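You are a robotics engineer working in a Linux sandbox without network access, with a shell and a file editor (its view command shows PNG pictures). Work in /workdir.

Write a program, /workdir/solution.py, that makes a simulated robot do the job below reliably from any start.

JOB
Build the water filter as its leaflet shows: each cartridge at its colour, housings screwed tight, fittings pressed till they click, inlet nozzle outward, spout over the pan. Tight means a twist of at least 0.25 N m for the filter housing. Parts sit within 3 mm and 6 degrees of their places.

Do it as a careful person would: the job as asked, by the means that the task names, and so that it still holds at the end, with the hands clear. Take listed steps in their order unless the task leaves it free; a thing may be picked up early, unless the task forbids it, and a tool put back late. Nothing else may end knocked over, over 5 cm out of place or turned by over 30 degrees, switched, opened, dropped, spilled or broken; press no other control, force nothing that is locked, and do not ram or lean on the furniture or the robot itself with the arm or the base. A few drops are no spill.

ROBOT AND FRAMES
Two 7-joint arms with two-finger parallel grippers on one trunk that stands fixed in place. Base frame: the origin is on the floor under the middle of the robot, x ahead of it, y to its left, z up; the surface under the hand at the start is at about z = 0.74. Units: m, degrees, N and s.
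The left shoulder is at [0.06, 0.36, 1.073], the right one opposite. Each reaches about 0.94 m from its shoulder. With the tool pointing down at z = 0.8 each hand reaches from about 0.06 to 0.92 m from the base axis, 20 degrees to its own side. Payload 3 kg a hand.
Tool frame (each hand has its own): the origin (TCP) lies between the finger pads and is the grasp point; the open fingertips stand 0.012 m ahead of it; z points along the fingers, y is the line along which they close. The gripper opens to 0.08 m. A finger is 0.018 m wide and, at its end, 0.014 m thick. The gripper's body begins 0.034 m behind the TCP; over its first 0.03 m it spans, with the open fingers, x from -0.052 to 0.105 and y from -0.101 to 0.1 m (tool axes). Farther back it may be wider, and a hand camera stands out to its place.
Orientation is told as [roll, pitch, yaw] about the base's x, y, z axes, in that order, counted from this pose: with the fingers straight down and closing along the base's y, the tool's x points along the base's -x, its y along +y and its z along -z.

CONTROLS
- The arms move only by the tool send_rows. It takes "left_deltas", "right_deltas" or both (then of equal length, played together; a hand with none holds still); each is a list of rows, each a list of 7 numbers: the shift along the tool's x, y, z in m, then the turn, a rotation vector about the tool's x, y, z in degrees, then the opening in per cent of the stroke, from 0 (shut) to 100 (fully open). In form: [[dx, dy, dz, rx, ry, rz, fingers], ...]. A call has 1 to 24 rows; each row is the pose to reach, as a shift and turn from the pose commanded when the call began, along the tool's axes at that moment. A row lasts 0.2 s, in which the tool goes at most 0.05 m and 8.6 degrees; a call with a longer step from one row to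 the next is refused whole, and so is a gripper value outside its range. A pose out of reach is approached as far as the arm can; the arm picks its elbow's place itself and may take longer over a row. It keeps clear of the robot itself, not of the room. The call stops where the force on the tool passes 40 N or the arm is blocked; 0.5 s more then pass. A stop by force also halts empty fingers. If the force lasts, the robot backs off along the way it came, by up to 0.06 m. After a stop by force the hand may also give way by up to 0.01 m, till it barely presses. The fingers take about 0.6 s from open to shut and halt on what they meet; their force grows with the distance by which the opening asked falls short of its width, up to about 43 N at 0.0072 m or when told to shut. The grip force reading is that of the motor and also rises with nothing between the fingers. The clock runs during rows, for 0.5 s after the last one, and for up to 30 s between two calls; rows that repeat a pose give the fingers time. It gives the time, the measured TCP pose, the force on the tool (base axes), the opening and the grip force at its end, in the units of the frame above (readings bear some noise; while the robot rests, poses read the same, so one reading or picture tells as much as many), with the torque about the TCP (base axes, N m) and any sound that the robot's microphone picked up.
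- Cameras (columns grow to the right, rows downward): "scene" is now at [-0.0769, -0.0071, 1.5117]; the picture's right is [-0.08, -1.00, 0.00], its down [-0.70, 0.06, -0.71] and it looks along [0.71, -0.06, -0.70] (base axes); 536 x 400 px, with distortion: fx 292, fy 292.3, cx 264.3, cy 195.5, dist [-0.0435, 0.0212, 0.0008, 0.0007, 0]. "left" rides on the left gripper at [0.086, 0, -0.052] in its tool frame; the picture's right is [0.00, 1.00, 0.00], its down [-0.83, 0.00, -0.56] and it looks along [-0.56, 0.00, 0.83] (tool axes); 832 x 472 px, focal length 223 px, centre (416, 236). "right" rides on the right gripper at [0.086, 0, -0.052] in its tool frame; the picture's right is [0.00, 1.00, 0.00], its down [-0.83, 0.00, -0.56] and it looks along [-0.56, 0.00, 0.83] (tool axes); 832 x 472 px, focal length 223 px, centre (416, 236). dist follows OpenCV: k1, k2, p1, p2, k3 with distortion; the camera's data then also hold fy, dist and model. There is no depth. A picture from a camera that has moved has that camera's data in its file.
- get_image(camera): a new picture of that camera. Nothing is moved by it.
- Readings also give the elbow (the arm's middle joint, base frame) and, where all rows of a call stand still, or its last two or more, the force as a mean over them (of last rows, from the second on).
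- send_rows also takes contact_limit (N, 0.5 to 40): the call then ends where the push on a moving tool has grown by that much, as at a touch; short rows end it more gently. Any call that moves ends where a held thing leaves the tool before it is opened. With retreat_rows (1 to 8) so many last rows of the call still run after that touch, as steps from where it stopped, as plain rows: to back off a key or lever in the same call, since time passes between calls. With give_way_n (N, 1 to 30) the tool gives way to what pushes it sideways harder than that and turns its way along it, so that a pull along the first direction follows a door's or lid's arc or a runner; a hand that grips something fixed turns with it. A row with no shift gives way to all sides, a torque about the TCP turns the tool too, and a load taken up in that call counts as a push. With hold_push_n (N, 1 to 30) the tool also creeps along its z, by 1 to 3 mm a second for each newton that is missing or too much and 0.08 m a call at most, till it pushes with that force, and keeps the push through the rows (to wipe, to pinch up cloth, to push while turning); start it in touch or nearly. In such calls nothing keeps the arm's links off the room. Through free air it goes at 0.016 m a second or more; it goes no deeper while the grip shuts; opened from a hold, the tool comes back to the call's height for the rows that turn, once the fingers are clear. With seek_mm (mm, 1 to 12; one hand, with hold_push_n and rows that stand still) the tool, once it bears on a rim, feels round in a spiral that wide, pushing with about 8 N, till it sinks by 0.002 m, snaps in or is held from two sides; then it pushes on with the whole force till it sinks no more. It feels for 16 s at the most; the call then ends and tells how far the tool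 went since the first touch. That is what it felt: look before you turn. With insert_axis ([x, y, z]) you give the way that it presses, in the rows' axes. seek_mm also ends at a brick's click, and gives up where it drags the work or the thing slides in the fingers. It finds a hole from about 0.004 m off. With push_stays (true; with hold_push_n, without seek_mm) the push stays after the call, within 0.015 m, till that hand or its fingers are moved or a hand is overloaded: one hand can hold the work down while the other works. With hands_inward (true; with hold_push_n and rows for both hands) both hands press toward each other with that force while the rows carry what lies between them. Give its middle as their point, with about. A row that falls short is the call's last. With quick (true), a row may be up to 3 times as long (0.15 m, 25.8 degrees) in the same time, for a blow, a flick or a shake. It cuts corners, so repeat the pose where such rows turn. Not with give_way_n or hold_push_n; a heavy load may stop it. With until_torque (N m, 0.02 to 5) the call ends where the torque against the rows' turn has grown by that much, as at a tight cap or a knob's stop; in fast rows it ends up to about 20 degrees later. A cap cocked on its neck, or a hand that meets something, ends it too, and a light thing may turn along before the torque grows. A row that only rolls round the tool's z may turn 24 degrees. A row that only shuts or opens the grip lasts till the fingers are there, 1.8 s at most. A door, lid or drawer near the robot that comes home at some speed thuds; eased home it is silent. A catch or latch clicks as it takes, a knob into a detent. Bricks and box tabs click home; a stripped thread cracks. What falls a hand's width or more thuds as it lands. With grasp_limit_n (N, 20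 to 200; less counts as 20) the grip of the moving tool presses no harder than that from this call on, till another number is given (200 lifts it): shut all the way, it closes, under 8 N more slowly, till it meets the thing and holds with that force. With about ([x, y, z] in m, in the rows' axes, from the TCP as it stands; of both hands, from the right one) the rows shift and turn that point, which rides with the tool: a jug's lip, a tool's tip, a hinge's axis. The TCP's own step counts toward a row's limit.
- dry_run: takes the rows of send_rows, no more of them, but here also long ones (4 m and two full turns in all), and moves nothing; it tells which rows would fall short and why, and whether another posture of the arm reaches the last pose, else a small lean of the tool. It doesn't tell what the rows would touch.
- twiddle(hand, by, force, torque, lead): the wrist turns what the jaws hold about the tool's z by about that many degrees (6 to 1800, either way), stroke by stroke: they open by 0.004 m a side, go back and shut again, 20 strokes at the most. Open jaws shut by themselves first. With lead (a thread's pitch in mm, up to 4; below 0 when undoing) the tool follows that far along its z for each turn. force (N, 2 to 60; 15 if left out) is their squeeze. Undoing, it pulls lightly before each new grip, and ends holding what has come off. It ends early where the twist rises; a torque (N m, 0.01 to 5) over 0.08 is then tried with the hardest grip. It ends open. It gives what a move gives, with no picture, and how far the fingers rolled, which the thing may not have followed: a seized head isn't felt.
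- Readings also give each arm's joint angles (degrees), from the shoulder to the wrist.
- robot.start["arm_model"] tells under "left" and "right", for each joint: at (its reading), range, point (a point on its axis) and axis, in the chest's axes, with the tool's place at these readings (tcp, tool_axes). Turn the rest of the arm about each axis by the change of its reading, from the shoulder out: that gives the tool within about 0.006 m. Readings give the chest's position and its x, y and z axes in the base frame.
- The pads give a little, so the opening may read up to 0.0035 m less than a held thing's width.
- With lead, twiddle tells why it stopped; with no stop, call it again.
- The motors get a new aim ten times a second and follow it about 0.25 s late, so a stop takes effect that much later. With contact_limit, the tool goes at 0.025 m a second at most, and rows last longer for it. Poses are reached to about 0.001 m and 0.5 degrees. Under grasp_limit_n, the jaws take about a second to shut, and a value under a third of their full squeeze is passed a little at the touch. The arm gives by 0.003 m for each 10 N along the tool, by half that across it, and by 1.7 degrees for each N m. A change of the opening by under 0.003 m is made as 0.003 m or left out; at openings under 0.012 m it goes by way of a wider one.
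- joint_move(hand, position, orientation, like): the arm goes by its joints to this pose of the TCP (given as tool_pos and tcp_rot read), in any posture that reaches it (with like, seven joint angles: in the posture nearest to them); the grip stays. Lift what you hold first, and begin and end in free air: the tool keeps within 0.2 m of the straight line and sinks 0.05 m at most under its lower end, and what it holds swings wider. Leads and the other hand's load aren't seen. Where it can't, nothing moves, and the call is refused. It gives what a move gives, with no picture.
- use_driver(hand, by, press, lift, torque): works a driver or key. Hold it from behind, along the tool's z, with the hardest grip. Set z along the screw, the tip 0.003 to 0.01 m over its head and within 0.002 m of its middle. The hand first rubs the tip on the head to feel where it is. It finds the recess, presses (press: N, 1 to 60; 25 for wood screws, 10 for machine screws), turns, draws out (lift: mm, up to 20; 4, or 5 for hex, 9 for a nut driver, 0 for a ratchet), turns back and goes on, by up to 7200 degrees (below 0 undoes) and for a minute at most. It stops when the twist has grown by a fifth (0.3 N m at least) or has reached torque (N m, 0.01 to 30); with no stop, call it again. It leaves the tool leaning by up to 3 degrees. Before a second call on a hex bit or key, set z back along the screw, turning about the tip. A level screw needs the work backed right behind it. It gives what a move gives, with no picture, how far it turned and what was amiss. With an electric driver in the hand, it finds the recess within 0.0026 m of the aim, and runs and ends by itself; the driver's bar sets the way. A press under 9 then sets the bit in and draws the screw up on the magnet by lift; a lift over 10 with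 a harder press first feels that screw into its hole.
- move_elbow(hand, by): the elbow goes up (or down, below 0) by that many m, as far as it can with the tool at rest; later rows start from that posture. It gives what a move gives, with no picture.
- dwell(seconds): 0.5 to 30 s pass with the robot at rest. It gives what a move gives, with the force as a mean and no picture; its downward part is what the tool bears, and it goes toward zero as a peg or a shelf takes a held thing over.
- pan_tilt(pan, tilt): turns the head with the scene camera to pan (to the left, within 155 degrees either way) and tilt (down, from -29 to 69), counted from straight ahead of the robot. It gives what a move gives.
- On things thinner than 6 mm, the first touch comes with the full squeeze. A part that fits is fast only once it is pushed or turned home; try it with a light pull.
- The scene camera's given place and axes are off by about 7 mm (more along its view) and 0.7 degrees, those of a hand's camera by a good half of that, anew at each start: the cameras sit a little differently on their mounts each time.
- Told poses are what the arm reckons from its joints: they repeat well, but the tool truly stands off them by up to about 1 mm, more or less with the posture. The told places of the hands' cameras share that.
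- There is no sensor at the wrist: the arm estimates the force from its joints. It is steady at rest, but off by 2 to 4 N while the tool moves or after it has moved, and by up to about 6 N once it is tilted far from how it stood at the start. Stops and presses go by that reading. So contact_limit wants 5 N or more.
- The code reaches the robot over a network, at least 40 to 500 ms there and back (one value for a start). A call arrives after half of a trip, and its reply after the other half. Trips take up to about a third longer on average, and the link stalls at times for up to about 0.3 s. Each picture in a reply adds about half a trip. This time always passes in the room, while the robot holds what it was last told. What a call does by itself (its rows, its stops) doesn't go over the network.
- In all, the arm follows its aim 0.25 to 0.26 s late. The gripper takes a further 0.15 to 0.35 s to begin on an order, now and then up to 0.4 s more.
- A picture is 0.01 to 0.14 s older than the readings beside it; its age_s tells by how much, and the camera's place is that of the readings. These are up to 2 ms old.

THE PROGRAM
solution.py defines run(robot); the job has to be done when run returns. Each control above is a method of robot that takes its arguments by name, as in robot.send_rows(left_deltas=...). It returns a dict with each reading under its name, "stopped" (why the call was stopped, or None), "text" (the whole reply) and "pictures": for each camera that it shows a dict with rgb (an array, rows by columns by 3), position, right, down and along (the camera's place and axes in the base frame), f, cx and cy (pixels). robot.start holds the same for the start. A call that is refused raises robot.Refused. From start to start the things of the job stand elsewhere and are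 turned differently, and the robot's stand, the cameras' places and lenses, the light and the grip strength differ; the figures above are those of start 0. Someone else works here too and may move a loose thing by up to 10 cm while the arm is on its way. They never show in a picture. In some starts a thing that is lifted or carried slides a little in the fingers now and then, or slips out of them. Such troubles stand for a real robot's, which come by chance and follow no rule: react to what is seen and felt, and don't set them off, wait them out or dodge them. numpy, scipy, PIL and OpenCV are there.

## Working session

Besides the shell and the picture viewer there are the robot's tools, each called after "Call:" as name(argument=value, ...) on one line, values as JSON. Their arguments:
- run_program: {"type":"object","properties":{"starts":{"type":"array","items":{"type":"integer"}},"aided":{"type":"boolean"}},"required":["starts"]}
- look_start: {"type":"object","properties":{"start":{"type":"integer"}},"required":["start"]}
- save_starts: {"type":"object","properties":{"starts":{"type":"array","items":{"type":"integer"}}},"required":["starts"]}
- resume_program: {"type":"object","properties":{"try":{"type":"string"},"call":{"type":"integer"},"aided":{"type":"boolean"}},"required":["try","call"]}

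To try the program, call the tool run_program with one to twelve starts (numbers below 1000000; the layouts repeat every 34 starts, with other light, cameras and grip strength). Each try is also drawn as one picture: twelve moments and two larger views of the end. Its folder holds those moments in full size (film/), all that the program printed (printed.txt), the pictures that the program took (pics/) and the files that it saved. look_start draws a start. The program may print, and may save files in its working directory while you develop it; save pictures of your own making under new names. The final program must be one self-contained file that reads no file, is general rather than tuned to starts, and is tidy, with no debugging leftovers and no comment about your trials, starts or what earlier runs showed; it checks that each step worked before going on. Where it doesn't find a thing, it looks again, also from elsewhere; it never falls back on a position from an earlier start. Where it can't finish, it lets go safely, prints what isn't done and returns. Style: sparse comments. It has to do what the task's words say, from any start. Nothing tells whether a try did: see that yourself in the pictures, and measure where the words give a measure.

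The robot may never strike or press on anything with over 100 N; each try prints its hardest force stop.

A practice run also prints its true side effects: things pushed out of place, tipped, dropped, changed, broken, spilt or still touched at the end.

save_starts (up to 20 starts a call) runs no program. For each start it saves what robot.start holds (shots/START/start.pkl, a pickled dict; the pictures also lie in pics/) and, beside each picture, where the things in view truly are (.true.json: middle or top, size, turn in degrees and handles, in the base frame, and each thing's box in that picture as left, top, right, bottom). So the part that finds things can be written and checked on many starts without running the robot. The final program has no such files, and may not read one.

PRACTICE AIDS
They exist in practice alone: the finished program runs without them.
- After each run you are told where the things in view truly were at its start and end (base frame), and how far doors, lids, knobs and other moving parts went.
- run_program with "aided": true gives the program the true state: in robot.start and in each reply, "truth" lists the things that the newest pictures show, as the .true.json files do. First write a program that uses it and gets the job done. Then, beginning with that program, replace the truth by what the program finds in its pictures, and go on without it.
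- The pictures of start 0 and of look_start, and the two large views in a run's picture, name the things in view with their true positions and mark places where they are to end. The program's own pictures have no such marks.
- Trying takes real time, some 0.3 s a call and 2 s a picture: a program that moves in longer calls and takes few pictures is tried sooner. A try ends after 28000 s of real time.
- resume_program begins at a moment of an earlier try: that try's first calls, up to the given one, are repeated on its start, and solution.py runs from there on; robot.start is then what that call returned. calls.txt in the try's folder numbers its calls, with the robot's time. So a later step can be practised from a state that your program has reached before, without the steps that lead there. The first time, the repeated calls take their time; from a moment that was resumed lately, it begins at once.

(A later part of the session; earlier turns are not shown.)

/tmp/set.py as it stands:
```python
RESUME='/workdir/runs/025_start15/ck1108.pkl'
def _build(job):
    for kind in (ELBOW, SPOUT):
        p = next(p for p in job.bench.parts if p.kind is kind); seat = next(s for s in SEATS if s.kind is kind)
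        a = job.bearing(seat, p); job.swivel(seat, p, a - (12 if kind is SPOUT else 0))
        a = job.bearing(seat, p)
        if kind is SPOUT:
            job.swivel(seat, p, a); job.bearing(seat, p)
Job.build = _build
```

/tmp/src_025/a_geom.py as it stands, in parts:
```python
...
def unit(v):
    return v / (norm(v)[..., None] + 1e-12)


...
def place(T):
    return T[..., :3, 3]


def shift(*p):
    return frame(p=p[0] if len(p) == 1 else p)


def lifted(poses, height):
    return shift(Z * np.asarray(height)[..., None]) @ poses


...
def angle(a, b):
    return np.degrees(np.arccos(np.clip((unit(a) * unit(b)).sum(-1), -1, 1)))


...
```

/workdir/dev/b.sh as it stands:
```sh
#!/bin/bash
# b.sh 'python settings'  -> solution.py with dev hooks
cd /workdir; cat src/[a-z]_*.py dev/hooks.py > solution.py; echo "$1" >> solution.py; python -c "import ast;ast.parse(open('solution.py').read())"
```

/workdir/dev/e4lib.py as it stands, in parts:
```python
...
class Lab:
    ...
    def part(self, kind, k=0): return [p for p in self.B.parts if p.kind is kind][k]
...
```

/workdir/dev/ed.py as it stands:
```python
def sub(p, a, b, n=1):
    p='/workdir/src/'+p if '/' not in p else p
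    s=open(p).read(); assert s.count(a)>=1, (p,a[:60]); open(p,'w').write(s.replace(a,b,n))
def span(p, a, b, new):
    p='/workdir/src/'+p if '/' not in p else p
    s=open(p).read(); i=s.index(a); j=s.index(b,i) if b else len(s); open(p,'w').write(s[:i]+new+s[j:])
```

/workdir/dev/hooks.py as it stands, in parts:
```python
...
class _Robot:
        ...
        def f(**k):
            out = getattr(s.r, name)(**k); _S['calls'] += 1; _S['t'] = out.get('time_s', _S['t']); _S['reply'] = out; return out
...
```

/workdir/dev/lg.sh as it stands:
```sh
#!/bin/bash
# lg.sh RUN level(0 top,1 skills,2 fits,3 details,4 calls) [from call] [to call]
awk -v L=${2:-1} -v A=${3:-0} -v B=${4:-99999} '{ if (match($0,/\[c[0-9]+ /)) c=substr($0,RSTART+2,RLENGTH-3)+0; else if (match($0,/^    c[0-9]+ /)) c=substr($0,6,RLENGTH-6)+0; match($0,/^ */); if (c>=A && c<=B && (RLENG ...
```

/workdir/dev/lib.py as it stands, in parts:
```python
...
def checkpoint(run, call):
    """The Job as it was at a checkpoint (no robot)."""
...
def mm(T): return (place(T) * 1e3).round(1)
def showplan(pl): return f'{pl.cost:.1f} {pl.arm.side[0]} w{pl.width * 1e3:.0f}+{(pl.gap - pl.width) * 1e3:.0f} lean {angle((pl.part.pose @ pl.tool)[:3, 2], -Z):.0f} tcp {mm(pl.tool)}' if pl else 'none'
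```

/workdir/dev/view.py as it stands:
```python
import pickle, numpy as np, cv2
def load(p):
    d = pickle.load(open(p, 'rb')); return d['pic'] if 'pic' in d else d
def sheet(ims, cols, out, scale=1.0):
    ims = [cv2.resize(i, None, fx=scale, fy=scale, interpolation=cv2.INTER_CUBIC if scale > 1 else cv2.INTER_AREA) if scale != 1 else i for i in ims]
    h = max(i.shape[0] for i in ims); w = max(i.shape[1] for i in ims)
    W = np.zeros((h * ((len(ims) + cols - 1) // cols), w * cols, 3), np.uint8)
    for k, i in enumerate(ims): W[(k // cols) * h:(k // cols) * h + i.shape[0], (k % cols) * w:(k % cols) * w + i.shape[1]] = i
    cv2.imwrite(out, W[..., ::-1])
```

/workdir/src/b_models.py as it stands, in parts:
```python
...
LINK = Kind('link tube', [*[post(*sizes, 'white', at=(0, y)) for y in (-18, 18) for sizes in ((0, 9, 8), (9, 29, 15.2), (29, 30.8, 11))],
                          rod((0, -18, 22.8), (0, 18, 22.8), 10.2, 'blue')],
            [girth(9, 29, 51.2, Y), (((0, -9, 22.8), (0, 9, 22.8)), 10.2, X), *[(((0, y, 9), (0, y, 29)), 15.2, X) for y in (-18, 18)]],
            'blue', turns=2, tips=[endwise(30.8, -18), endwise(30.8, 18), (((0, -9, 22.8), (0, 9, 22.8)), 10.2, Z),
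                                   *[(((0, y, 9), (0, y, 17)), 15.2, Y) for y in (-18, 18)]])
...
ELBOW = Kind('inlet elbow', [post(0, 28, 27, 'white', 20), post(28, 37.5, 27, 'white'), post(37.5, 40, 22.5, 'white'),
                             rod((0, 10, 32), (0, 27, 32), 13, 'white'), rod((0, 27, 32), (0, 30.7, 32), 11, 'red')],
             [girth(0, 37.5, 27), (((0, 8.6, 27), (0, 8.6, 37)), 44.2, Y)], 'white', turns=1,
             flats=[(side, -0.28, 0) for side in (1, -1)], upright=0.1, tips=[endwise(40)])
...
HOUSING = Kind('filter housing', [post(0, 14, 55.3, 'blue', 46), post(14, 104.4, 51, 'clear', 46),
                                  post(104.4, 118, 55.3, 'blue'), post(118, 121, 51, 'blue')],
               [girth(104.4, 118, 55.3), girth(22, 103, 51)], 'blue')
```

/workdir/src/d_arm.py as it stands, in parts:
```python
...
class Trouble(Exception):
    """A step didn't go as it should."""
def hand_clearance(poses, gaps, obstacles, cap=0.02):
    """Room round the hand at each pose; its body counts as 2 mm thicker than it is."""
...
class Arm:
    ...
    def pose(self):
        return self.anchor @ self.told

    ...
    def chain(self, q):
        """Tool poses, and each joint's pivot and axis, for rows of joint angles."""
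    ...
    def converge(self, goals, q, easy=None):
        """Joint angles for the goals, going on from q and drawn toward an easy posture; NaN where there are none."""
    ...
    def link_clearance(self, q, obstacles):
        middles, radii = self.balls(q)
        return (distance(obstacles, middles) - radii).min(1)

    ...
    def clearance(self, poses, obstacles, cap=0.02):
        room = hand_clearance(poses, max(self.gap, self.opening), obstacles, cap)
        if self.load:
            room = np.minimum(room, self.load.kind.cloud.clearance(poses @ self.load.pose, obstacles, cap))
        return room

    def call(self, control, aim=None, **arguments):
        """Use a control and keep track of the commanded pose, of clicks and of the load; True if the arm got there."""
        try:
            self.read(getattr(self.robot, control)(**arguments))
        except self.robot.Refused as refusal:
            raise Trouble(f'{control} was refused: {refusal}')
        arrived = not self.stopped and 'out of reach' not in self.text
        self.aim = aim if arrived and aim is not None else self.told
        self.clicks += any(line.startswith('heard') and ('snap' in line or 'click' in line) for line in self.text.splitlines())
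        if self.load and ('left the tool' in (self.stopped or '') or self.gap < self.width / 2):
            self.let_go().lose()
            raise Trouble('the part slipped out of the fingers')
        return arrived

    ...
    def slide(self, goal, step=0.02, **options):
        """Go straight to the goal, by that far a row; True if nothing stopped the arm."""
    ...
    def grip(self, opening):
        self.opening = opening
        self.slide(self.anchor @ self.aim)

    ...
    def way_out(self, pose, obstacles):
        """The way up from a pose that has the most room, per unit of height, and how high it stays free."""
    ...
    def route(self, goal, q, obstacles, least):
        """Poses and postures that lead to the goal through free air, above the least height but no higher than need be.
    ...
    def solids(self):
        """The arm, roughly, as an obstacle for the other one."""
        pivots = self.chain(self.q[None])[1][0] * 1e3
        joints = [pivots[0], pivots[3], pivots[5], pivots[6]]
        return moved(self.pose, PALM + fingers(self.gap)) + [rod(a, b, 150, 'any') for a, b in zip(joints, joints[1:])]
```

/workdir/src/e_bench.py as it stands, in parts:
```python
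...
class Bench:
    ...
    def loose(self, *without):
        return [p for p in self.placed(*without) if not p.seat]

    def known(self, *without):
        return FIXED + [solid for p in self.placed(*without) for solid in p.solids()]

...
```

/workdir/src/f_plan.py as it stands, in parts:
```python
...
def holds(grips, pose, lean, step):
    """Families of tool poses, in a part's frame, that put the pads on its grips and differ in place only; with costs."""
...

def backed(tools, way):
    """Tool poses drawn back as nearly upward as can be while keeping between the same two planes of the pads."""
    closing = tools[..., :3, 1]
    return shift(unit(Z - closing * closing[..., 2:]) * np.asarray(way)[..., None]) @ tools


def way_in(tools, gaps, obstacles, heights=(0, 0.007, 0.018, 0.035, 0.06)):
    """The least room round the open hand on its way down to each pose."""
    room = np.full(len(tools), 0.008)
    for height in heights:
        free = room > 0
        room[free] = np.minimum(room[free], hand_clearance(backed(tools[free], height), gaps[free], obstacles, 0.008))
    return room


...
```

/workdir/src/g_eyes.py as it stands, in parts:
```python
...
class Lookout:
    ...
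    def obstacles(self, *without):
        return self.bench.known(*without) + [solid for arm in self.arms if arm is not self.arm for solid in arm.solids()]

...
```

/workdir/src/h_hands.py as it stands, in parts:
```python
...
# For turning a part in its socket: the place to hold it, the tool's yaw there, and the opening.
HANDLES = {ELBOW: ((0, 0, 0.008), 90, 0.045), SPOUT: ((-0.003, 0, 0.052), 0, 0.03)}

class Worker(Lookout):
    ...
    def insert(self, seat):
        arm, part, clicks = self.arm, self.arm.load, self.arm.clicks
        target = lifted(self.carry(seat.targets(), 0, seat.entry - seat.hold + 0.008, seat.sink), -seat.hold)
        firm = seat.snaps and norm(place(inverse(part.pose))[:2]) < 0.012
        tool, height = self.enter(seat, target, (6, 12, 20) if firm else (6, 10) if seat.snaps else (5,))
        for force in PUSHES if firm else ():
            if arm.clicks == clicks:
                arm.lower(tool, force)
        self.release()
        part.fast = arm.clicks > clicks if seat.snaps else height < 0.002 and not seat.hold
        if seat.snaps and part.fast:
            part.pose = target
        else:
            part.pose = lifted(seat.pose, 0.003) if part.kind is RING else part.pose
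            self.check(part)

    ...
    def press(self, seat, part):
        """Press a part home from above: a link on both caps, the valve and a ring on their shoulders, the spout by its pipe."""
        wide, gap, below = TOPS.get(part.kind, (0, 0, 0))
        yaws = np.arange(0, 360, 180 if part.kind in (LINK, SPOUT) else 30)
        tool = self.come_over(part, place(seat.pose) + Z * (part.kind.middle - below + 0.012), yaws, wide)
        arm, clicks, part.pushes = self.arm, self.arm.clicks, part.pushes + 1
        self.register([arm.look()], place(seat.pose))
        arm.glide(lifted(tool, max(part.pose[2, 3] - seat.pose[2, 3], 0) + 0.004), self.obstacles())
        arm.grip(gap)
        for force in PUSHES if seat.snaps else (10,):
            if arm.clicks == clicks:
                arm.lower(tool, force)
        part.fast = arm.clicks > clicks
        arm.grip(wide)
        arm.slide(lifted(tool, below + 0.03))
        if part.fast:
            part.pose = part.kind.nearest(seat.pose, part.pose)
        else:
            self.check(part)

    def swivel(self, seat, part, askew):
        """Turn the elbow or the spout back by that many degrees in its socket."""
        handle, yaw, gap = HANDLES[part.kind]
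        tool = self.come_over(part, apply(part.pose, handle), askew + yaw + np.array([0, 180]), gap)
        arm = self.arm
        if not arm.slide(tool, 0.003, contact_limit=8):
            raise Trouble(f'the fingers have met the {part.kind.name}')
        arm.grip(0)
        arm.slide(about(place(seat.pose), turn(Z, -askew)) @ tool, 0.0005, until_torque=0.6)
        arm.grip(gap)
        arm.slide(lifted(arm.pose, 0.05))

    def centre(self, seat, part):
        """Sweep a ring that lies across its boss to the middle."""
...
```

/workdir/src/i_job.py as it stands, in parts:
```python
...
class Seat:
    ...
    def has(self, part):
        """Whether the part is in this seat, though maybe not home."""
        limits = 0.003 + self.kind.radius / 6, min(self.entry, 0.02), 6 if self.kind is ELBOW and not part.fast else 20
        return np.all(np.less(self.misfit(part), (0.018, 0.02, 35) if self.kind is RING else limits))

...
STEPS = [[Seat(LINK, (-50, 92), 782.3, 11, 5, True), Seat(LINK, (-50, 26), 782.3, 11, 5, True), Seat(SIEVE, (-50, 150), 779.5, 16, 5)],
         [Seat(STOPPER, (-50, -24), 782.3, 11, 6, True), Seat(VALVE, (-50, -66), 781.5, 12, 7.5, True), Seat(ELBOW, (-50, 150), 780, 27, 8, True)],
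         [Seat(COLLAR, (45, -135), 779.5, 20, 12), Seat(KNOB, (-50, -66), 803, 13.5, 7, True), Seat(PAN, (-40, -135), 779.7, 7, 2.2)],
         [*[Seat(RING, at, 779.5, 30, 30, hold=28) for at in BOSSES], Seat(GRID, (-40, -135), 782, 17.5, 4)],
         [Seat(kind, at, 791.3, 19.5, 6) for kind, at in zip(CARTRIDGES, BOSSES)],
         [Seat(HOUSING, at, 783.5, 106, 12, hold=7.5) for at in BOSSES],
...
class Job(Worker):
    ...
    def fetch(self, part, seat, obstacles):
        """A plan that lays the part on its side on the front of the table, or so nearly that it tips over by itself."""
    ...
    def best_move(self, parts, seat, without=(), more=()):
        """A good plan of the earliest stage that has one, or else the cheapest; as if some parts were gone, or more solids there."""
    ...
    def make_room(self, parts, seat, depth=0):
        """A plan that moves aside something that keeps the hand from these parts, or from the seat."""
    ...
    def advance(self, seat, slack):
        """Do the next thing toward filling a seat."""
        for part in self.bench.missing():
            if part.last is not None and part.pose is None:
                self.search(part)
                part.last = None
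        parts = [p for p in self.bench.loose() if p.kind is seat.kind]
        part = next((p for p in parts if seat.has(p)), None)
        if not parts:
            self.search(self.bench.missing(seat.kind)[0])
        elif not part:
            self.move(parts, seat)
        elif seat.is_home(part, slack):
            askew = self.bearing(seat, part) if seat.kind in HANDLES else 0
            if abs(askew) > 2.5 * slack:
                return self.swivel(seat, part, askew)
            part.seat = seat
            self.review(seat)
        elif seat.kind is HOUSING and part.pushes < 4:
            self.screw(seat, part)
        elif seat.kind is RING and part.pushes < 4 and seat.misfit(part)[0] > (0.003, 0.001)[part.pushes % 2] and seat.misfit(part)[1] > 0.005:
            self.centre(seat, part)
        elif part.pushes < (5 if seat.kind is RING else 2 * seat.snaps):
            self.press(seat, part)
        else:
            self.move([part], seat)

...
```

```bash
cd /workdir; W=200 dev/lg.sh 026_start15 4 | head -30; tail -3 runs/026_start15/printed.txt; ls runs/026_start15
```

```text
MISSING [] [c1108 t0 r1150 u1]
    c1109 3163.9 r joint  p=(-26.9 -296.6 1115.6) F=[3.0, 1.0, -2.0] gap=35.3 dq=2 
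    c1110 3166.1 r joint  p=(-173.0 -433.1 1185.1) F=[2.0, 1.0, -1.0] gap=35.3 dq=1 
    c1111 3168.2 r joint  p=(-328.8 -506.1 1150.6) F=[1.0, 3.0, 2.0] gap=35.3 dq=0 
    c1112 3170.7 l joint  p=(-152.0 207.7 1062.5) F=[-1.0, 1.0, -1.0] gap=71.9 dq=1 
    c1113 3172.9 l joint  p=(-42.0 192.6 861.7) F=[0.0, 2.0, -1.0] gap=71.9 dq=2 
    c1114 3174.3 l dwell  p=(-42.0 193.0 862.1) F=[0.0, 2.0, -1.0] gap=71.9 
    c1116 3176.7 l send_  p=(-42.0 192.9 900.0) F=[-0.0, 1.0, -2.0] gap=71.9 
    c1117 3178.7 l joint  p=(-31.4 193.1 899.9) F=[0.0, 2.0, -3.0] gap=71.9 dq=1 
    c1118 3180.8 l joint  p=(-20.7 193.7 899.3) F=[-1.0, 1.0, -1.0] gap=71.9 dq=2 
    c1119 3181.9 l send_  p=(-20.6 193.7 885.4) F=[-0.0, 2.0, 0.0] gap=71.9 
    c1120 3183.2 l dwell  p=(-20.9 193.9 885.2) F=[0.0, 2.0, 0.0] gap=71.9 
   register [0.9 0.2] 1.3 n 619 e 0.69
  BEARING v185 inlet elbow 15.5 (-50.1 150.4 800.0) tilt 0.1 q 0.73 e 0.63 f 0.91 s 1.3 lead 1.00
 SWIVEL inlet elbow [c1121 t3183.2 r1161 u3]
    c1122 3186.1 l send_  p=(-20.9 194.0 885.2) F=[0.0, 2.0, 0.0] gap=44.9 
 RECOVER  [c1122 t3186.1 r1162 u3]
    c1123 3187.6 l send_  p=(-21.2 194.0 929.7) F=[0.0, 0.0, -3.0] gap=44.9 
    c1124 3189.9 l joint  p=(-157.4 206.8 1094.5) F=[0.0, -1.0, -1.0] gap=44.9 dq=1 
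    c1125 3192.0 l joint  p=(-328.5 215.9 1150.4) F=[1.0, 2.0, -2.0] gap=44.9 dq=0 
END [c1125 t3192.0 r1164 u4]
Stopped: the place is out of reach
Not fitted: spout
calls.txt
film
film.png
log.txt
pics
printed.txt
solution.py
v184.pkl
v185.pkl
```

```bash
cd /workdir; (echo "HANDLES[ELBOW] = ((0, 0.0086, 0.016), 0, 0.052)"; cat /tmp/set.py) > /tmp/set2.py; dev/b.sh "$(cat /tmp/set2.py)"
```

```text
(no output)
```

Call:
resume_program(try="025_start15", call=1108)

```text
start 15: the program ran to its end; ended at 3203 s after 22 calls; force stops 0; side effects: none; picture: runs/027_start15/film.png
truly, at the start (base frame, m): sealing ring middle [0.583, 0.485, 0.76], turned -90.0 degrees; sediment cartridge middle [0.668, 0.442, 0.796], turned -90.0 degrees; sealing ring middle [0.583, 0.395, 0.76], turned -90.0 degrees; carbon cartridge middle [0.668, 0.374, 0.796], turned -90.0 degrees; sealing ring middle [0.678, -0.22, 0.76], turned -90.0 degrees; mineral cartridge middle [0.735, 0.542, 0.796], turned 144.0 degrees; inlet sieve middle [0.644, -0.108, 0.762], turned 105.0 degrees; drip pan middle [0.407, 0.037, 0.749], turned 19.0 degrees; drip grid middle [0.594, -0.235, 0.761], turned 15.0 degrees; spout collar middle [0.763, -0.185, 0.762], turned -90.0 degrees; filter housing middle [0.819, 0.501, 0.773], turned 0.0 degrees; filter housing middle [0.782, 0.406, 0.775], turned 0.0 degrees; filter housing middle [0.765, 0.334, 0.809], turned -90.0 degrees; link tube middle [0.829, 0.156, 0.747], turned 83.0 degrees; link tube middle [0.763, 0.031, 0.766], turned 93.0 degrees; inlet elbow middle [0.678, -0.096, 0.769], turned -90.0 degrees
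truly, at the end (base frame, m): sealing ring middle [0.669, 0.271, 0.781], turned -89.0 degrees; sediment cartridge middle [0.668, 0.27, 0.838], turned -117.0 degrees; sealing ring middle [0.668, 0.185, 0.781], turned -89.0 degrees; carbon cartridge middle [0.668, 0.185, 0.838], turned -103.0 degrees; sealing ring middle [0.668, 0.101, 0.781], turned -57.0 degrees; mineral cartridge middle [0.668, 0.101, 0.838], turned 76.0 degrees; drip pan middle [0.59, 0.011, 0.788], turned 90.0 degrees; drip grid middle [0.591, 0.011, 0.795], turned 90.0 degrees; spout collar middle [0.674, 0.011, 0.783], turned -60.0 degrees; filter housing middle [0.669, 0.101, 0.843], turned 47.0 degrees; filter housing middle [0.669, 0.186, 0.843], turned 2.0 degrees; filter housing middle [0.668, 0.271, 0.843], turned 68.0 degrees; link tube middle [0.579, 0.171, 0.798], turned 90.0 degrees; link tube middle [0.579, 0.237, 0.798], turned 90.0 degrees; inlet elbow middle [0.576, 0.304, 0.799], turned -74.0 degrees; flush stopper middle [0.579, 0.121, 0.795], turned -148.0 degrees
Stopped: the fingers have met the inlet elbow
Not fitted: spout
```

```bash
cd /workdir; W=200 dev/lg.sh 027_start15 4 | sed -n '12,22p'
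```

```text
    c1120 3183.7 l dwell  p=(-21.2 193.5 885.0) F=[-0.0, 1.0, -1.0] gap=71.9 
   register [0.7 0.7] 1.5 n 633 e 0.68
  BEARING v185 inlet elbow 15.3 (-50.0 149.9 799.8) tilt 0.1 q 0.73 e 0.63 f 0.93 s 1.3 lead 1.00
 SWIVEL inlet elbow [c1121 t3183.7 r11 u3]
    c1122 3186.6 l send_  p=(-21.0 193.1 884.9) F=[-0.0, 1.0, -1.0] gap=52.1 
    c1123 3188.1 l send_  p=(-21.5 193.4 899.8) F=[0.0, 1.0, -2.0] gap=52.1 
    c1124 3190.0 l joint  p=(-36.7 174.9 899.9) F=[0.0, 1.0, -1.0] gap=52.1 dq=0 
    c1125 3191.9 l joint  p=(-52.3 158.6 900.0) F=[0.0, 3.0, -3.0] gap=52.1 dq=3 
    c1126 3193.3 l send_  p=(-52.3 157.9 850.7) F=[-0.0, 2.0, 0.0] gap=52.1 
    c1127 3196.6 l send_ {'contact_limit': 8} p=(-51.8 158.0 824.5) F=[-1.0, 1.0, -1.0] gap=52.1 ! ['stopped in row 12 (left hand): touch']
 RECOVER  [c1127 t3196.6 r16 u3]
```

```bash
cd /workdir; (echo "HANDLES[ELBOW] = ((0, 0, 0.008), -66, 0.04)"; cat /tmp/set.py) > /tmp/set2.py; dev/b.sh "$(cat /tmp/set2.py)"
```

```text
(no output)
```

Call:
resume_program(try="025_start15", call=1108)

```text
start 15: the program ran to its end; ended at 3283 s after 70 calls; force stops 0; side effects: none; picture: runs/028_start15/film.png
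truly, at the start (base frame, m): sealing ring middle [0.583, 0.485, 0.76], turned -90.0 degrees; sediment cartridge middle [0.668, 0.442, 0.796], turned -90.0 degrees; sealing ring middle [0.583, 0.395, 0.76], turned -90.0 degrees; carbon cartridge middle [0.668, 0.374, 0.796], turned -90.0 degrees; sealing ring middle [0.678, -0.22, 0.76], turned -90.0 degrees; mineral cartridge middle [0.735, 0.542, 0.796], turned 144.0 degrees; inlet sieve middle [0.644, -0.108, 0.762], turned 105.0 degrees; drip pan middle [0.407, 0.037, 0.749], turned 19.0 degrees; drip grid middle [0.594, -0.235, 0.761], turned 15.0 degrees; spout collar middle [0.763, -0.185, 0.762], turned -90.0 degrees; filter housing middle [0.819, 0.501, 0.773], turned 0.0 degrees; filter housing middle [0.782, 0.406, 0.775], turned 0.0 degrees; filter housing middle [0.765, 0.334, 0.809], turned -90.0 degrees; link tube middle [0.829, 0.156, 0.747], turned 83.0 degrees; link tube middle [0.763, 0.031, 0.766], turned 93.0 degrees; inlet elbow middle [0.678, -0.096, 0.769], turned -90.0 degrees
truly, at the end (base frame, m): sealing ring middle [0.669, 0.271, 0.781], turned -89.0 degrees; sediment cartridge middle [0.668, 0.27, 0.838], turned -117.0 degrees; sealing ring middle [0.668, 0.185, 0.781], turned -89.0 degrees; carbon cartridge middle [0.668, 0.185, 0.838], turned -103.0 degrees; mineral cartridge middle [0.668, 0.101, 0.838], turned 76.0 degrees; drip pan middle [0.59, 0.011, 0.788], turned 90.0 degrees; drip grid middle [0.591, 0.011, 0.795], turned 90.0 degrees; spout collar middle [0.674, 0.011, 0.783], turned -60.0 degrees; filter housing middle [0.669, 0.101, 0.843], turned 47.0 degrees; filter housing middle [0.669, 0.186, 0.843], turned 2.0 degrees; filter housing middle [0.668, 0.271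, 0.843], turned 68.0 degrees; link tube middle [0.579, 0.171, 0.798], turned 90.0 degrees; link tube middle [0.578, 0.237, 0.798], turned 90.0 degrees; inlet elbow middle [0.579, 0.304, 0.799], turned -90.0 degrees; flush stopper middle [0.579, 0.121, 0.795], turned -148.0 degrees; tap knob middle [0.579, 0.079, 0.811], turned -50.0 degrees
Not fitted: spout
```

```bash
cd /workdir; W=200 dev/lg.sh 028_start15 4 | sed -n '14,200p' | grep -v "joint\|dwell"
```

```text
  BEARING v185 inlet elbow 15.4 (-50.0 150.1 799.9) tilt 0.1 q 0.73 e 0.63 f 0.93 s 1.3 lead 1.00
 SWIVEL inlet elbow [c1121 t3183.7 r11 u3]
    c1122 3186.6 l send_  p=(-20.3 194.2 885.0) F=[0.0, 1.0, -1.0] gap=39.9 
    c1123 3188.2 l send_  p=(-20.4 194.3 900.0) F=[-0.0, 1.0, -2.0] gap=39.9 
    c1126 3195.0 l send_  p=(-49.9 149.9 842.7) F=[-1.0, 1.0, -1.0] gap=39.9 
    c1127 3198.3 l send_ {'contact_limit': 8} p=(-49.7 150.3 807.4) F=[-0.0, 2.0, -2.0] gap=39.9 
    c1128 3199.5 l send_  p=(-50.2 150.0 807.6) F=[-2.0, 1.0, -2.0] gap=26.4 
    c1129 3200.9 l send_ {'until_torque': 0.6} p=(-49.8 150.1 807.8) F=[0.0, 1.0, -2.0] gap=26.4 ! ['heard: pop']
    c1130 3202.4 l send_  p=(-49.9 150.2 807.7) F=[-0.0, 1.0, -2.0] gap=40.3 ! ['heard: snap']
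    c1131 3204.1 l send_  p=(-50.2 150.2 857.3) F=[0.0, 2.0, -2.0] gap=40.3 
    c1135 3209.2 l send_  p=(-55.7 151.5 899.8) F=[-0.0, 0.0, -2.0] gap=40.3 
    c1138 3214.3 l send_  p=(-84.0 82.6 885.0) F=[-0.0, 1.0, -1.0] gap=40.3 
   register [0.1 0.7] 0.4 n 1040 e 0.70
  BEARING v187 inlet elbow 0.5 (-49.6 150.0 799.8) tilt 0.1 q 0.68 e 0.58 f 0.93 s 1.4 lead 1.00
   register [-0.1  0.9] 0.2 n 1052 e 0.64
  BEARING v189 spout 0.1 (45.6 -134.9 860.3) tilt 0.1 q 0.66 e 0.56 f 0.58 s 2.0 lead 1.00
 SWIVEL spout [c1146 t3225.1 r33 u7]
    c1147 3228.4 l send_  p=(-29.6 -225.3 979.9) F=[1.0, 2.0, -1.0] gap=30.4 
    c1149 3231.2 l send_  p=(42.7 -134.3 947.6) F=[0.0, 1.0, -2.0] gap=30.4 
    c1150 3234.5 l send_ {'contact_limit': 8} p=(42.7 -134.5 911.6) F=[1.0, 1.0, -0.0] gap=30.4 
    c1151 3236.0 l send_  p=(42.7 -135.3 911.9) F=[2.0, -1.0, -0.0] gap=10.2 
    c1152 3237.4 l send_ {'until_torque': 0.6} p=(43.0 -135.0 911.8) F=[-1.0, 1.0, -1.0] gap=9.6 ! ['heard: pop']
    c1153 3238.9 l send_  p=(42.9 -135.1 911.9) F=[-1.0, 2.0, -1.0] gap=30.4 ! ['heard: snap']
    c1154 3240.4 l send_  p=(42.4 -135.1 961.6) F=[1.0, 2.0, -2.0] gap=30.4 
   register [0.3 0.4] 1.4 n 971 e 0.66
  BEARING v191 spout -1.9 (45.3 -134.7 860.4) tilt 0.2 q 0.63 e 0.53 f 0.66 s 2.0 lead 1.00
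 SWIVEL spout [c1161 t3249.8 r47 u9]
    c1162 3252.6 l send_  p=(-77.2 -154.0 980.2) F=[0.0, 1.0, -1.0] gap=30.4 
    c1165 3258.2 l send_  p=(42.0 -134.9 947.0) F=[0.0, 0.0, 0.0] gap=30.4 
    c1166 3261.5 l send_ {'contact_limit': 8} p=(42.3 -134.4 912.4) F=[-1.0, 0.0, -0.0] gap=30.4 
    c1167 3262.9 l send_  p=(42.3 -134.4 912.6) F=[-1.0, 0.0, 0.0] gap=9.6 
    c1168 3264.1 l send_ {'until_torque': 0.6} p=(42.3 -134.3 912.6) F=[-1.0, 0.0, -0.0] gap=9.6 ! ['heard: pop']
    c1169 3265.3 l send_  p=(42.3 -134.4 912.6) F=[-1.0, 0.0, -0.0] gap=30.4 ! ['heard: snap']
    c1170 3266.8 l send_  p=(42.4 -134.4 962.6) F=[-0.0, -0.0, -2.0] gap=30.4 
   register [0.8 0.4] -1.4 n 1113 e 0.68
  BEARING v193 spout 0.5 (45.1 -134.6 860.4) tilt 0.4 q 0.62 e 0.52 f 0.66 s 3.4 lead 1.00
 RECOVER  [c1176 t3274.4 r61 u12]
END [c1178 t3282.6 r63 u12]
```

```bash
cd /workdir; grep -ho "heard: [a-z, ]*" runs/02[0-5]_start*/log.txt | sort | uniq -c; for f in $(grep -l "pop" runs/02[0-5]_start*/log.txt); do echo $f; grep -n "pop\|^ [A-Z]" $f | grep -B1 "pop" | cut -c1-170 | head -12; done
```

```text
    153 heard: snap
      6 heard: thud
```

```bash
cd /workdir; cat > /tmp/e.py <<'E'
from ed import sub, span
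sub('d_arm.py', """        self.clicks += any(line.startswith('heard') and ('snap' in line or 'click' in line) for line in self.text.splitlines())
""", """        heard = ' '.join(line for line in self.text.splitlines() if line.startswith('heard'))
        self.clicks += heard.count('snap') + heard.count('click') - heard.count('pop')
""")
sub('h_hands.py', "SPOUT: ((-0.003, 0, 0.052), 0, 0.03)}", "SPOUT: ((-0.044, 0, 0.073), 0, 0.03)}")
sub('h_hands.py', """in its socket.\"\"\"
        handle""", """in its socket. Its catch pops, and should click again.\"\"\"
        handle""")
sub('h_hands.py', """        arm = self.arm
        if not arm.slide(tool, 0.003, contact_limit=8):
            raise Trouble(f'the fingers have met the {part.kind.name}')""", """        arm, clicks = self.arm, self.arm.clicks
        if not arm.slide(tool, 0.003, contact_limit=8):
            raise Trouble(f'the fingers have met the {part.kind.name}')""")
sub('h_hands.py', """        arm.slide(lifted(arm.pose, 0.05))
""", """        arm.slide(lifted(arm.pose, 0.05))
        part.pose, part.fast, part.pushes = seat.pose, arm.clicks >= clicks, 0
""")
sub('i_job.py', "6 if self.kind is ELBOW and not part.fast else 20", "45 if part.fast else 20")
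sub('i_job.py', "if abs(askew) > 2.5 * slack:", "if abs(askew) > 3 * slack:")
E
dev/py /tmp/e.py; sed -i 's/(ELBOW, SPOUT)/(SPOUT,)/' /tmp/set.py; dev/b.sh "$(cat /tmp/set.py)"
```

```text
(no output)
```

Call:
resume_program(try="025_start15", call=1108)

```text
start 15: the program ran to its end; ended at 3225 s after 35 calls; force stops 0; side effects: none; picture: runs/029_start15/film.png
truly, at the start (base frame, m): sealing ring middle [0.583, 0.485, 0.76], turned -90.0 degrees; sediment cartridge middle [0.668, 0.442, 0.796], turned -90.0 degrees; sealing ring middle [0.583, 0.395, 0.76], turned -90.0 degrees; carbon cartridge middle [0.668, 0.374, 0.796], turned -90.0 degrees; sealing ring middle [0.678, -0.22, 0.76], turned -90.0 degrees; mineral cartridge middle [0.735, 0.542, 0.796], turned 144.0 degrees; inlet sieve middle [0.644, -0.108, 0.762], turned 105.0 degrees; drip pan middle [0.407, 0.037, 0.749], turned 19.0 degrees; drip grid middle [0.594, -0.235, 0.761], turned 15.0 degrees; spout collar middle [0.763, -0.185, 0.762], turned -90.0 degrees; filter housing middle [0.819, 0.501, 0.773], turned 0.0 degrees; filter housing middle [0.782, 0.406, 0.775], turned 0.0 degrees; filter housing middle [0.765, 0.334, 0.809], turned -90.0 degrees; link tube middle [0.829, 0.156, 0.747], turned 83.0 degrees; link tube middle [0.763, 0.031, 0.766], turned 93.0 degrees; inlet elbow middle [0.678, -0.096, 0.769], turned -90.0 degrees
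truly, at the end (base frame, m): sealing ring middle [0.669, 0.271, 0.781], turned -89.0 degrees; sediment cartridge middle [0.668, 0.27, 0.838], turned -117.0 degrees; sealing ring middle [0.668, 0.185, 0.781], turned -89.0 degrees; carbon cartridge middle [0.668, 0.185, 0.838], turned -103.0 degrees; mineral cartridge middle [0.668, 0.101, 0.838], turned 76.0 degrees; drip pan middle [0.59, 0.011, 0.788], turned 90.0 degrees; drip grid middle [0.591, 0.011, 0.795], turned 90.0 degrees; spout collar middle [0.674, 0.011, 0.783], turned -60.0 degrees; filter housing middle [0.669, 0.101, 0.843], turned 47.0 degrees; filter housing middle [0.669, 0.186, 0.843], turned 2.0 degrees; filter housing middle [0.668, 0.271, 0.843], turned 68.0 degrees; link tube middle [0.579, 0.171, 0.798], turned 90.0 degrees; link tube middle [0.579, 0.237, 0.798], turned 90.0 degrees; inlet elbow middle [0.576, 0.304, 0.799], turned -74.0 degrees; flush stopper middle [0.579, 0.121, 0.795], turned -148.0 degrees; tap knob middle [0.579, 0.079, 0.811], turned -50.0 degrees
Not fitted: spout
```

```bash
cd /workdir; W=200 dev/lg.sh 029_start15 4 | grep "BEAR\|SWIV\|heard\|until\|TROUB"
```

```text
  BEARING v185 spout -1.0 (45.2 -135.1 860.4) tilt 0.3 q 0.65 e 0.55 f 0.56 s 2.0 lead 1.00
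 SWIVEL spout [c1114 t3169.1 r6 u3]
    c1118 3179.1 r send_  p=(1.0 -134.1 933.8) F=[0.0, 2.0, 1.0] gap=8.9 ! ['heard: pop']
    c1119 3184.0 r send_ {'until_torque': 0.6} p=(2.5 -144.2 934.0) F=[-1.0, 1.0, 0.0] gap=8.9 
  BEARING v187 spout 9.3 (44.6 -136.1 860.2) tilt 0.6 q 0.57 e 0.47 f 0.52 s 2.0 lead 1.00
 SWIVEL spout [c1127 t3193.3 r21 u5]
    c1132 3206.5 r send_ {'until_torque': 0.6} p=(0.4 -136.6 933.7) F=[1.0, 1.0, 1.0] gap=8.6 
  BEARING v189 spout -0.1 (44.4 -135.7 860.4) tilt 0.5 q 0.58 e 0.48 f 0.53 s 2.0 lead 1.00
```

```bash
cd /workdir; cat > /tmp/e.py <<'E'
from ed import sub, span
sub('h_hands.py', """        part.fast = arm.clicks > clicks
        arm.grip(wide)
        arm.slide(lifted(tool, below + 0.03))
""", """        arm.grip(wide)
        arm.slide(lifted(tool, below + 0.03))
        part.fast = arm.clicks > clicks
""")
E
dev/py /tmp/e.py; cat > dev/t9.py <<'E'
from lib import *
for run,ck,si in (('025_start12',104,1),('025_start8',132,1),('025_start16',40,0),('025_start16',104,0),('025_start17',142,1)):
    job=checkpoint(run,ck); seat=STEPS[0][si]; parts=[p for p in job.bench.loose() if p.kind is LINK]; t=time.time()
    pl=job.best_move(parts,seat) or job.make_room(parts,seat); print(run,ck,pl and (pl.part.kind.name,pl.stage,mm(pl.part.pose)),showplan(pl),'%.0fs'%(time.time()-t))
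    if pl:
        arm=job.arm=pl.arm; arm.opening=arm.gap=pl.gap; print('   route',arm.route(backed(pl.part.pose@pl.tool,0.04),pl.posture,job.obstacles(),0.93)[0] is not None, np.unique((place(pl.goals[0])[:,:2]*1e3).round(),axis=0).tolist())
E
dev/py dev/t9.py; cat dev/dry.py
```

```text
025_start12 104 ('spout', 'fetch', array([ 152.3, -185.9,  829.9])) 14.1 r w9+16 lean 60 tcp [  0.   -6.  -14.9] 14s
   route True [[-230.0, 0.0], [-230.0, 300.0], [-230.0, 360.0], [-160.0, 0.0]]
025_start8 132 ('link tube', 'fetch', array([ 210. , -186.9,  747.6])) 12.1 r w15+10 lean 0 tcp [-6.  18.  -8.2] 5s
   route True [[-160.0, -60.0], [-160.0, 0.0], [-160.0, 60.0], [-160.0, 120.0]]
025_start16 40 ('link tube', 'fetch', array([177. ,  70.5, 753. ])) 16.0 l w51+10 lean 23 tcp [-11.    2.5   9.6] 10s
   route True [[-160.0, -60.0], [-160.0, 0.0], [-160.0, 60.0], [-160.0, 120.0]]
025_start16 104 ('link tube', 'fetch', array([172.1,  68.6, 755.8])) 18.3 r w51+16 lean 26 tcp [-7.1 -2.4 12. ] 10s
   route False [[-160.0, -60.0], [-160.0, 0.0], [-160.0, 60.0], [-160.0, 120.0]]
025_start17 142 ('link tube', 'fetch', array([209.7,  76.7, 747.6])) 13.1 l w51+10 lean 15 tcp [-8.   3.   8.8] 5s
   route True [[-160.0, -60.0], [-160.0, 0.0], [-160.0, 60.0], [-160.0, 120.0]]
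import sys,os; sys.path.insert(0,'/workdir/dev'); os.makedirs('/tmp/dry',exist_ok=True); os.chdir('/tmp/dry')
import pickle,time
exec(open(os.environ.get('SOL','/workdir/solution.py')).read())
class R: pass
_reach=Planner.reachable
def reachable(self,costs,chosen,targets,goals):
    out=[]
    plans=_reach(self,costs,chosen,targets,goals)
    for pl in plans: pl.target=min([t for t,k in zip(targets,chosen) if np.array_equal(self.tools[k],pl.tool)],key=lambda t:comfort((t@pl.closed)[2,2]))
    return plans
Planner.reachable=reachable
for s in map(int,sys.argv[1:]):
    LOG=open(f'log{s}.txt','w'); out=[]; t0=time.time()
    r=R(); r.start=pickle.load(open(f'/workdir/shots/{s}/start.pkl','rb')); job=Job(r)
    for a in job.arms: a.anchor=pickle.load(open(f'/workdir/dev/cache/cal{s}{a.side[0].upper()}.pkl','rb'))[1]
    for p,(n,T) in zip(job.bench.parts,pickle.load(open(f'/workdir/dev/cache/inv{s}.pkl','rb'))):
        if T is None: T=p.kind.standing(-230,480,740)
        p.pose=T
        for h in p.kind.homes:
            if norm(place(h)-place(T))<0.01: p.pose=frame((p.kind.levelled(T))[:3,:3],[*place(T)[:2],h[2,3]])
    def take(pl):
        job.plan=pl; out.append(f"{pl.stage[0].upper()}:{pl.part.kind.name.split()[0 if 'cart' in pl.part.kind.name or 'link' in pl.part.kind.name else -1][:5]} {pl.cost:.0f}{pl.arm.side[0]} {angle((pl.part.pose@pl.tool)[:3,2],-Z):.0f}/{angle((pl.target@pl.closed)[:3,2],-Z):.0f}")
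        if len(out)>45: raise KeyboardInterrupt
    def insert(seat): job.plan.part.pose=job.plan.target if seat is SPOUT_STAND else seat.pose; job.plan.part.fast=True
    def set_down(T,e): job.plan.part.pose=job.plan.target
    def stop(*a): out.append('STUCK'); raise KeyboardInterrupt
    job.take,job.insert,job.set_down,job.recover,job.search=take,insert,set_down,stop,stop
    _S['start']=None; job.review=lambda seat: None
    try: job.build()
    except KeyboardInterrupt: pass
    print(f'#{s} done {sum(bool(p.seat) for p in job.bench.parts)} moves {len(out)} {time.time()-t0:.0f}s',', '.join(out),flush=True)
```

```bash
cd /workdir; cat > /tmp/e.py <<'E'
from ed import sub, span
span('f_plan.py', "def backed", "def way_in", '''def backed(tools, way):
    """Tool poses drawn back between the planes of the pads: along the fingers where those point down, else as nearly upward as can be."""
    closing, back = tools[..., :3, 1], -tools[..., :3, 2]
    upward = unit(Z - closing * closing[..., 2:])
    share = np.clip((45 - angle(back, upward)) / 15, 0, 1)[..., None]
    return shift(unit(share * back + (1 - share) * upward) * np.asarray(way)[..., None]) @ tools


''')
E
dev/py /tmp/e.py; dev/py dev/t9.py; cat > dev/t10.py <<'E'
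from lib import *
job=checkpoint('025_start16',104); arm=job.arms[1]
print(np.degrees(arm.limits).round(), np.degrees(arm.q).round())
print(np.degrees(arm.converge(arm.pose[None],arm.q)).round())
for run,ck in (('025_start4',845),('025_start1',684),('025_start6',624),('025_start17',142)):
    job=checkpoint(run,ck); p=max([q for q in job.bench.loose() if q.kind is HOUSING],key=lambda q:q.pose[0,3])
    t=time.time(); print(run,mm(p.pose),[showplan(getattr(job,st)(p,STEPS[5][0],job.bench.known(p))) for st in ('stand','fetch')],'%.0fs'%(time.time()-t))
E
dev/py dev/t10.py
```

```text
025_start12 104 ('spout', 'fetch', array([ 152.3, -185.9,  829.9])) 14.1 r w9+16 lean 60 tcp [  0.   -6.  -14.9] 14s
   route True [[-230.0, 0.0], [-230.0, 300.0], [-230.0, 360.0], [-160.0, 0.0]]
025_start8 132 ('link tube', 'fetch', array([ 210. , -186.9,  747.6])) 12.1 r w15+10 lean 0 tcp [-6.  18.  -8.2] 5s
   route True [[-160.0, -60.0], [-160.0, 0.0], [-160.0, 60.0], [-160.0, 120.0]]
025_start16 40 ('link tube', 'fetch', array([177. ,  70.5, 753. ])) 16.0 l w51+10 lean 23 tcp [-11.    2.5   9.6] 10s
   route True [[-160.0, -60.0], [-160.0, 0.0], [-160.0, 60.0], [-160.0, 120.0]]
025_start16 104 ('link tube', 'fetch', array([172.1,  68.6, 755.8])) 18.3 r w51+10 lean 26 tcp [-5.  -3.6 13.5] 10s
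   route False [[-160.0, -60.0], [-160.0, 0.0], [-160.0, 60.0], [-160.0, 120.0]]
025_start17 142 ('link tube', 'fetch', array([209.7,  76.7, 747.6])) 13.1 l w51+10 lean 15 tcp [-8.   3.   8.8] 5s
   route True [[-160.0, -60.0], [-160.0, 0.0], [-160.0, 60.0], [-160.0, 120.0]]
[[-164.  -99. -164.   30. -164.  -33. -209.]
 [ 164.   99.  164.  174.  164.  179.  119.]] [ 30.  50. -12.  73.  61.  43. 115.]
[[ 36.  52. -21.  72.  68.  47. 113.]]
025_start4 [212.9 169.5 767.6] ['5.6 l w51+16 lean 17 tcp [-1.1 -7.9 16.3]', '3.9 l w51+10 lean 15 tcp [-0.8 -5.9 30.6]'] 8s
025_start1 [223.2 130.6 768.2] ['6.4 l w51+10 lean 33 tcp [-6.4 -4.8 35.4]', '5.4 l w51+10 lean 31 tcp [-6.4 -4.8 -7.5]'] 11s
025_start6 [206.2 149.5 774.6] ['5.0 r w55+10 lean 36 tcp [ 5.5  2.3 54.1]', '4.9 r w55+10 lean 36 tcp [ 3.7  1.5 55.8]'] 18s
025_start17 [223.4 187.3 768.6] ['none', '5.6 l w51+6 lean 33 tcp [ -5.5  -5.8 -21.9]'] 10s
```

```bash
cd /workdir; cat > dev/t10.py <<'E'
from lib import *
job=checkpoint('025_start16',104); seat=STEPS[0][0]; parts=[p for p in job.bench.loose() if p.kind is LINK]
p=min(parts,key=lambda q:q.pose[0,3]); print(p.pose.round(2))
pl=job.fetch(p,seat,job.bench.known(p)); arm=job.arm=pl.arm; arm.opening=arm.gap=pl.gap; O=job.obstacles(); hover=backed(p.pose@pl.tool,0.04)
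print(np.degrees(pl.posture).round(), arm.way_out(hover,O), arm.way_out(arm.pose,O))
ends=np.array([arm.pose,hover]); postures=np.array([arm.q,pl.posture])
for h in (0.93,0.86,1.0):
    raised=lifted(ends,np.maximum(h-ends[:,2,3],0)); over=arm.converge(raised,postures); print(h,np.degrees(over).round())
    if np.isfinite(over).all():
        path=np.linspace(*over,30); print(arm.link_clearance(path,O).min(), arm.clearance(arm.chain(path)[0],O).min())
# bar grip
obs=job.bench.known(p)
for run,ck in (('025_start16',40),('025_start16',104)):
  job=checkpoint(run,ck); p=min([q for q in job.bench.loose() if q.kind is LINK],key=lambda q:q.pose[0,3]); obs=job.bench.known(p)
  for g in LINK.tips[2:]:
    F=list(holds([g],p.pose,55,15)); 
    if not F: print('no fam'); continue
    T=np.concatenate([f[0] for f in F]); w=np.full(len(T),g[1])
    a=hand_clearance(p.pose@T,w+0.005,obs,0.001)>0.0003; b=hand_clearance(T,w+0.0005,LINK.solids,0.001)>-0.0003
    c=way_in(p.pose@T[a&b],w[a&b]+0.006,obs+p.solids()) if (a&b).any() else np.zeros(0)
    print(len(T),a.sum(),b.sum(),(a&b).sum(),(c>0.0003).sum(), c.max() if len(c) else None)
E
dev/py dev/t10.py
```

```text
[[-0.27  0.96  0.    0.17]
 [-0.36 -0.1  -0.93  0.07]
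 [-0.89 -0.25  0.37  0.76]
 [ 0.    0.    0.    1.  ]]
[  -8.   84.   61.   55.  -45.   53. -201.] (array([0., 0., 1.]), inf) (array([0., 0., 1.]), inf)
0.93 [[  37.   52.  -22.   72.   69.   47.  113.]
 [ -12.   74.   66.   59.  -42.   61. -197.]]
0.12397365920583876 0.008100559855953506
0.86 [[  36.   52.  -21.   72.   68.   47.  113.]
 [ -11.   79.   63.   59.  -44.   56. -198.]]
0.08898066635473637 -0.01016937710899879
1.0 [[  nan   nan   nan   nan   nan   nan   nan]
 [ -11.   69.   68.   56.  -40.   67. -196.]]
3194 0 170 0 0 None
2556 0 452 0 0 None
2556 0 452 0 0 None
2972 0 164 0 0 None
2732 0 418 0 0 None
2732 0 418 0 0 None
```

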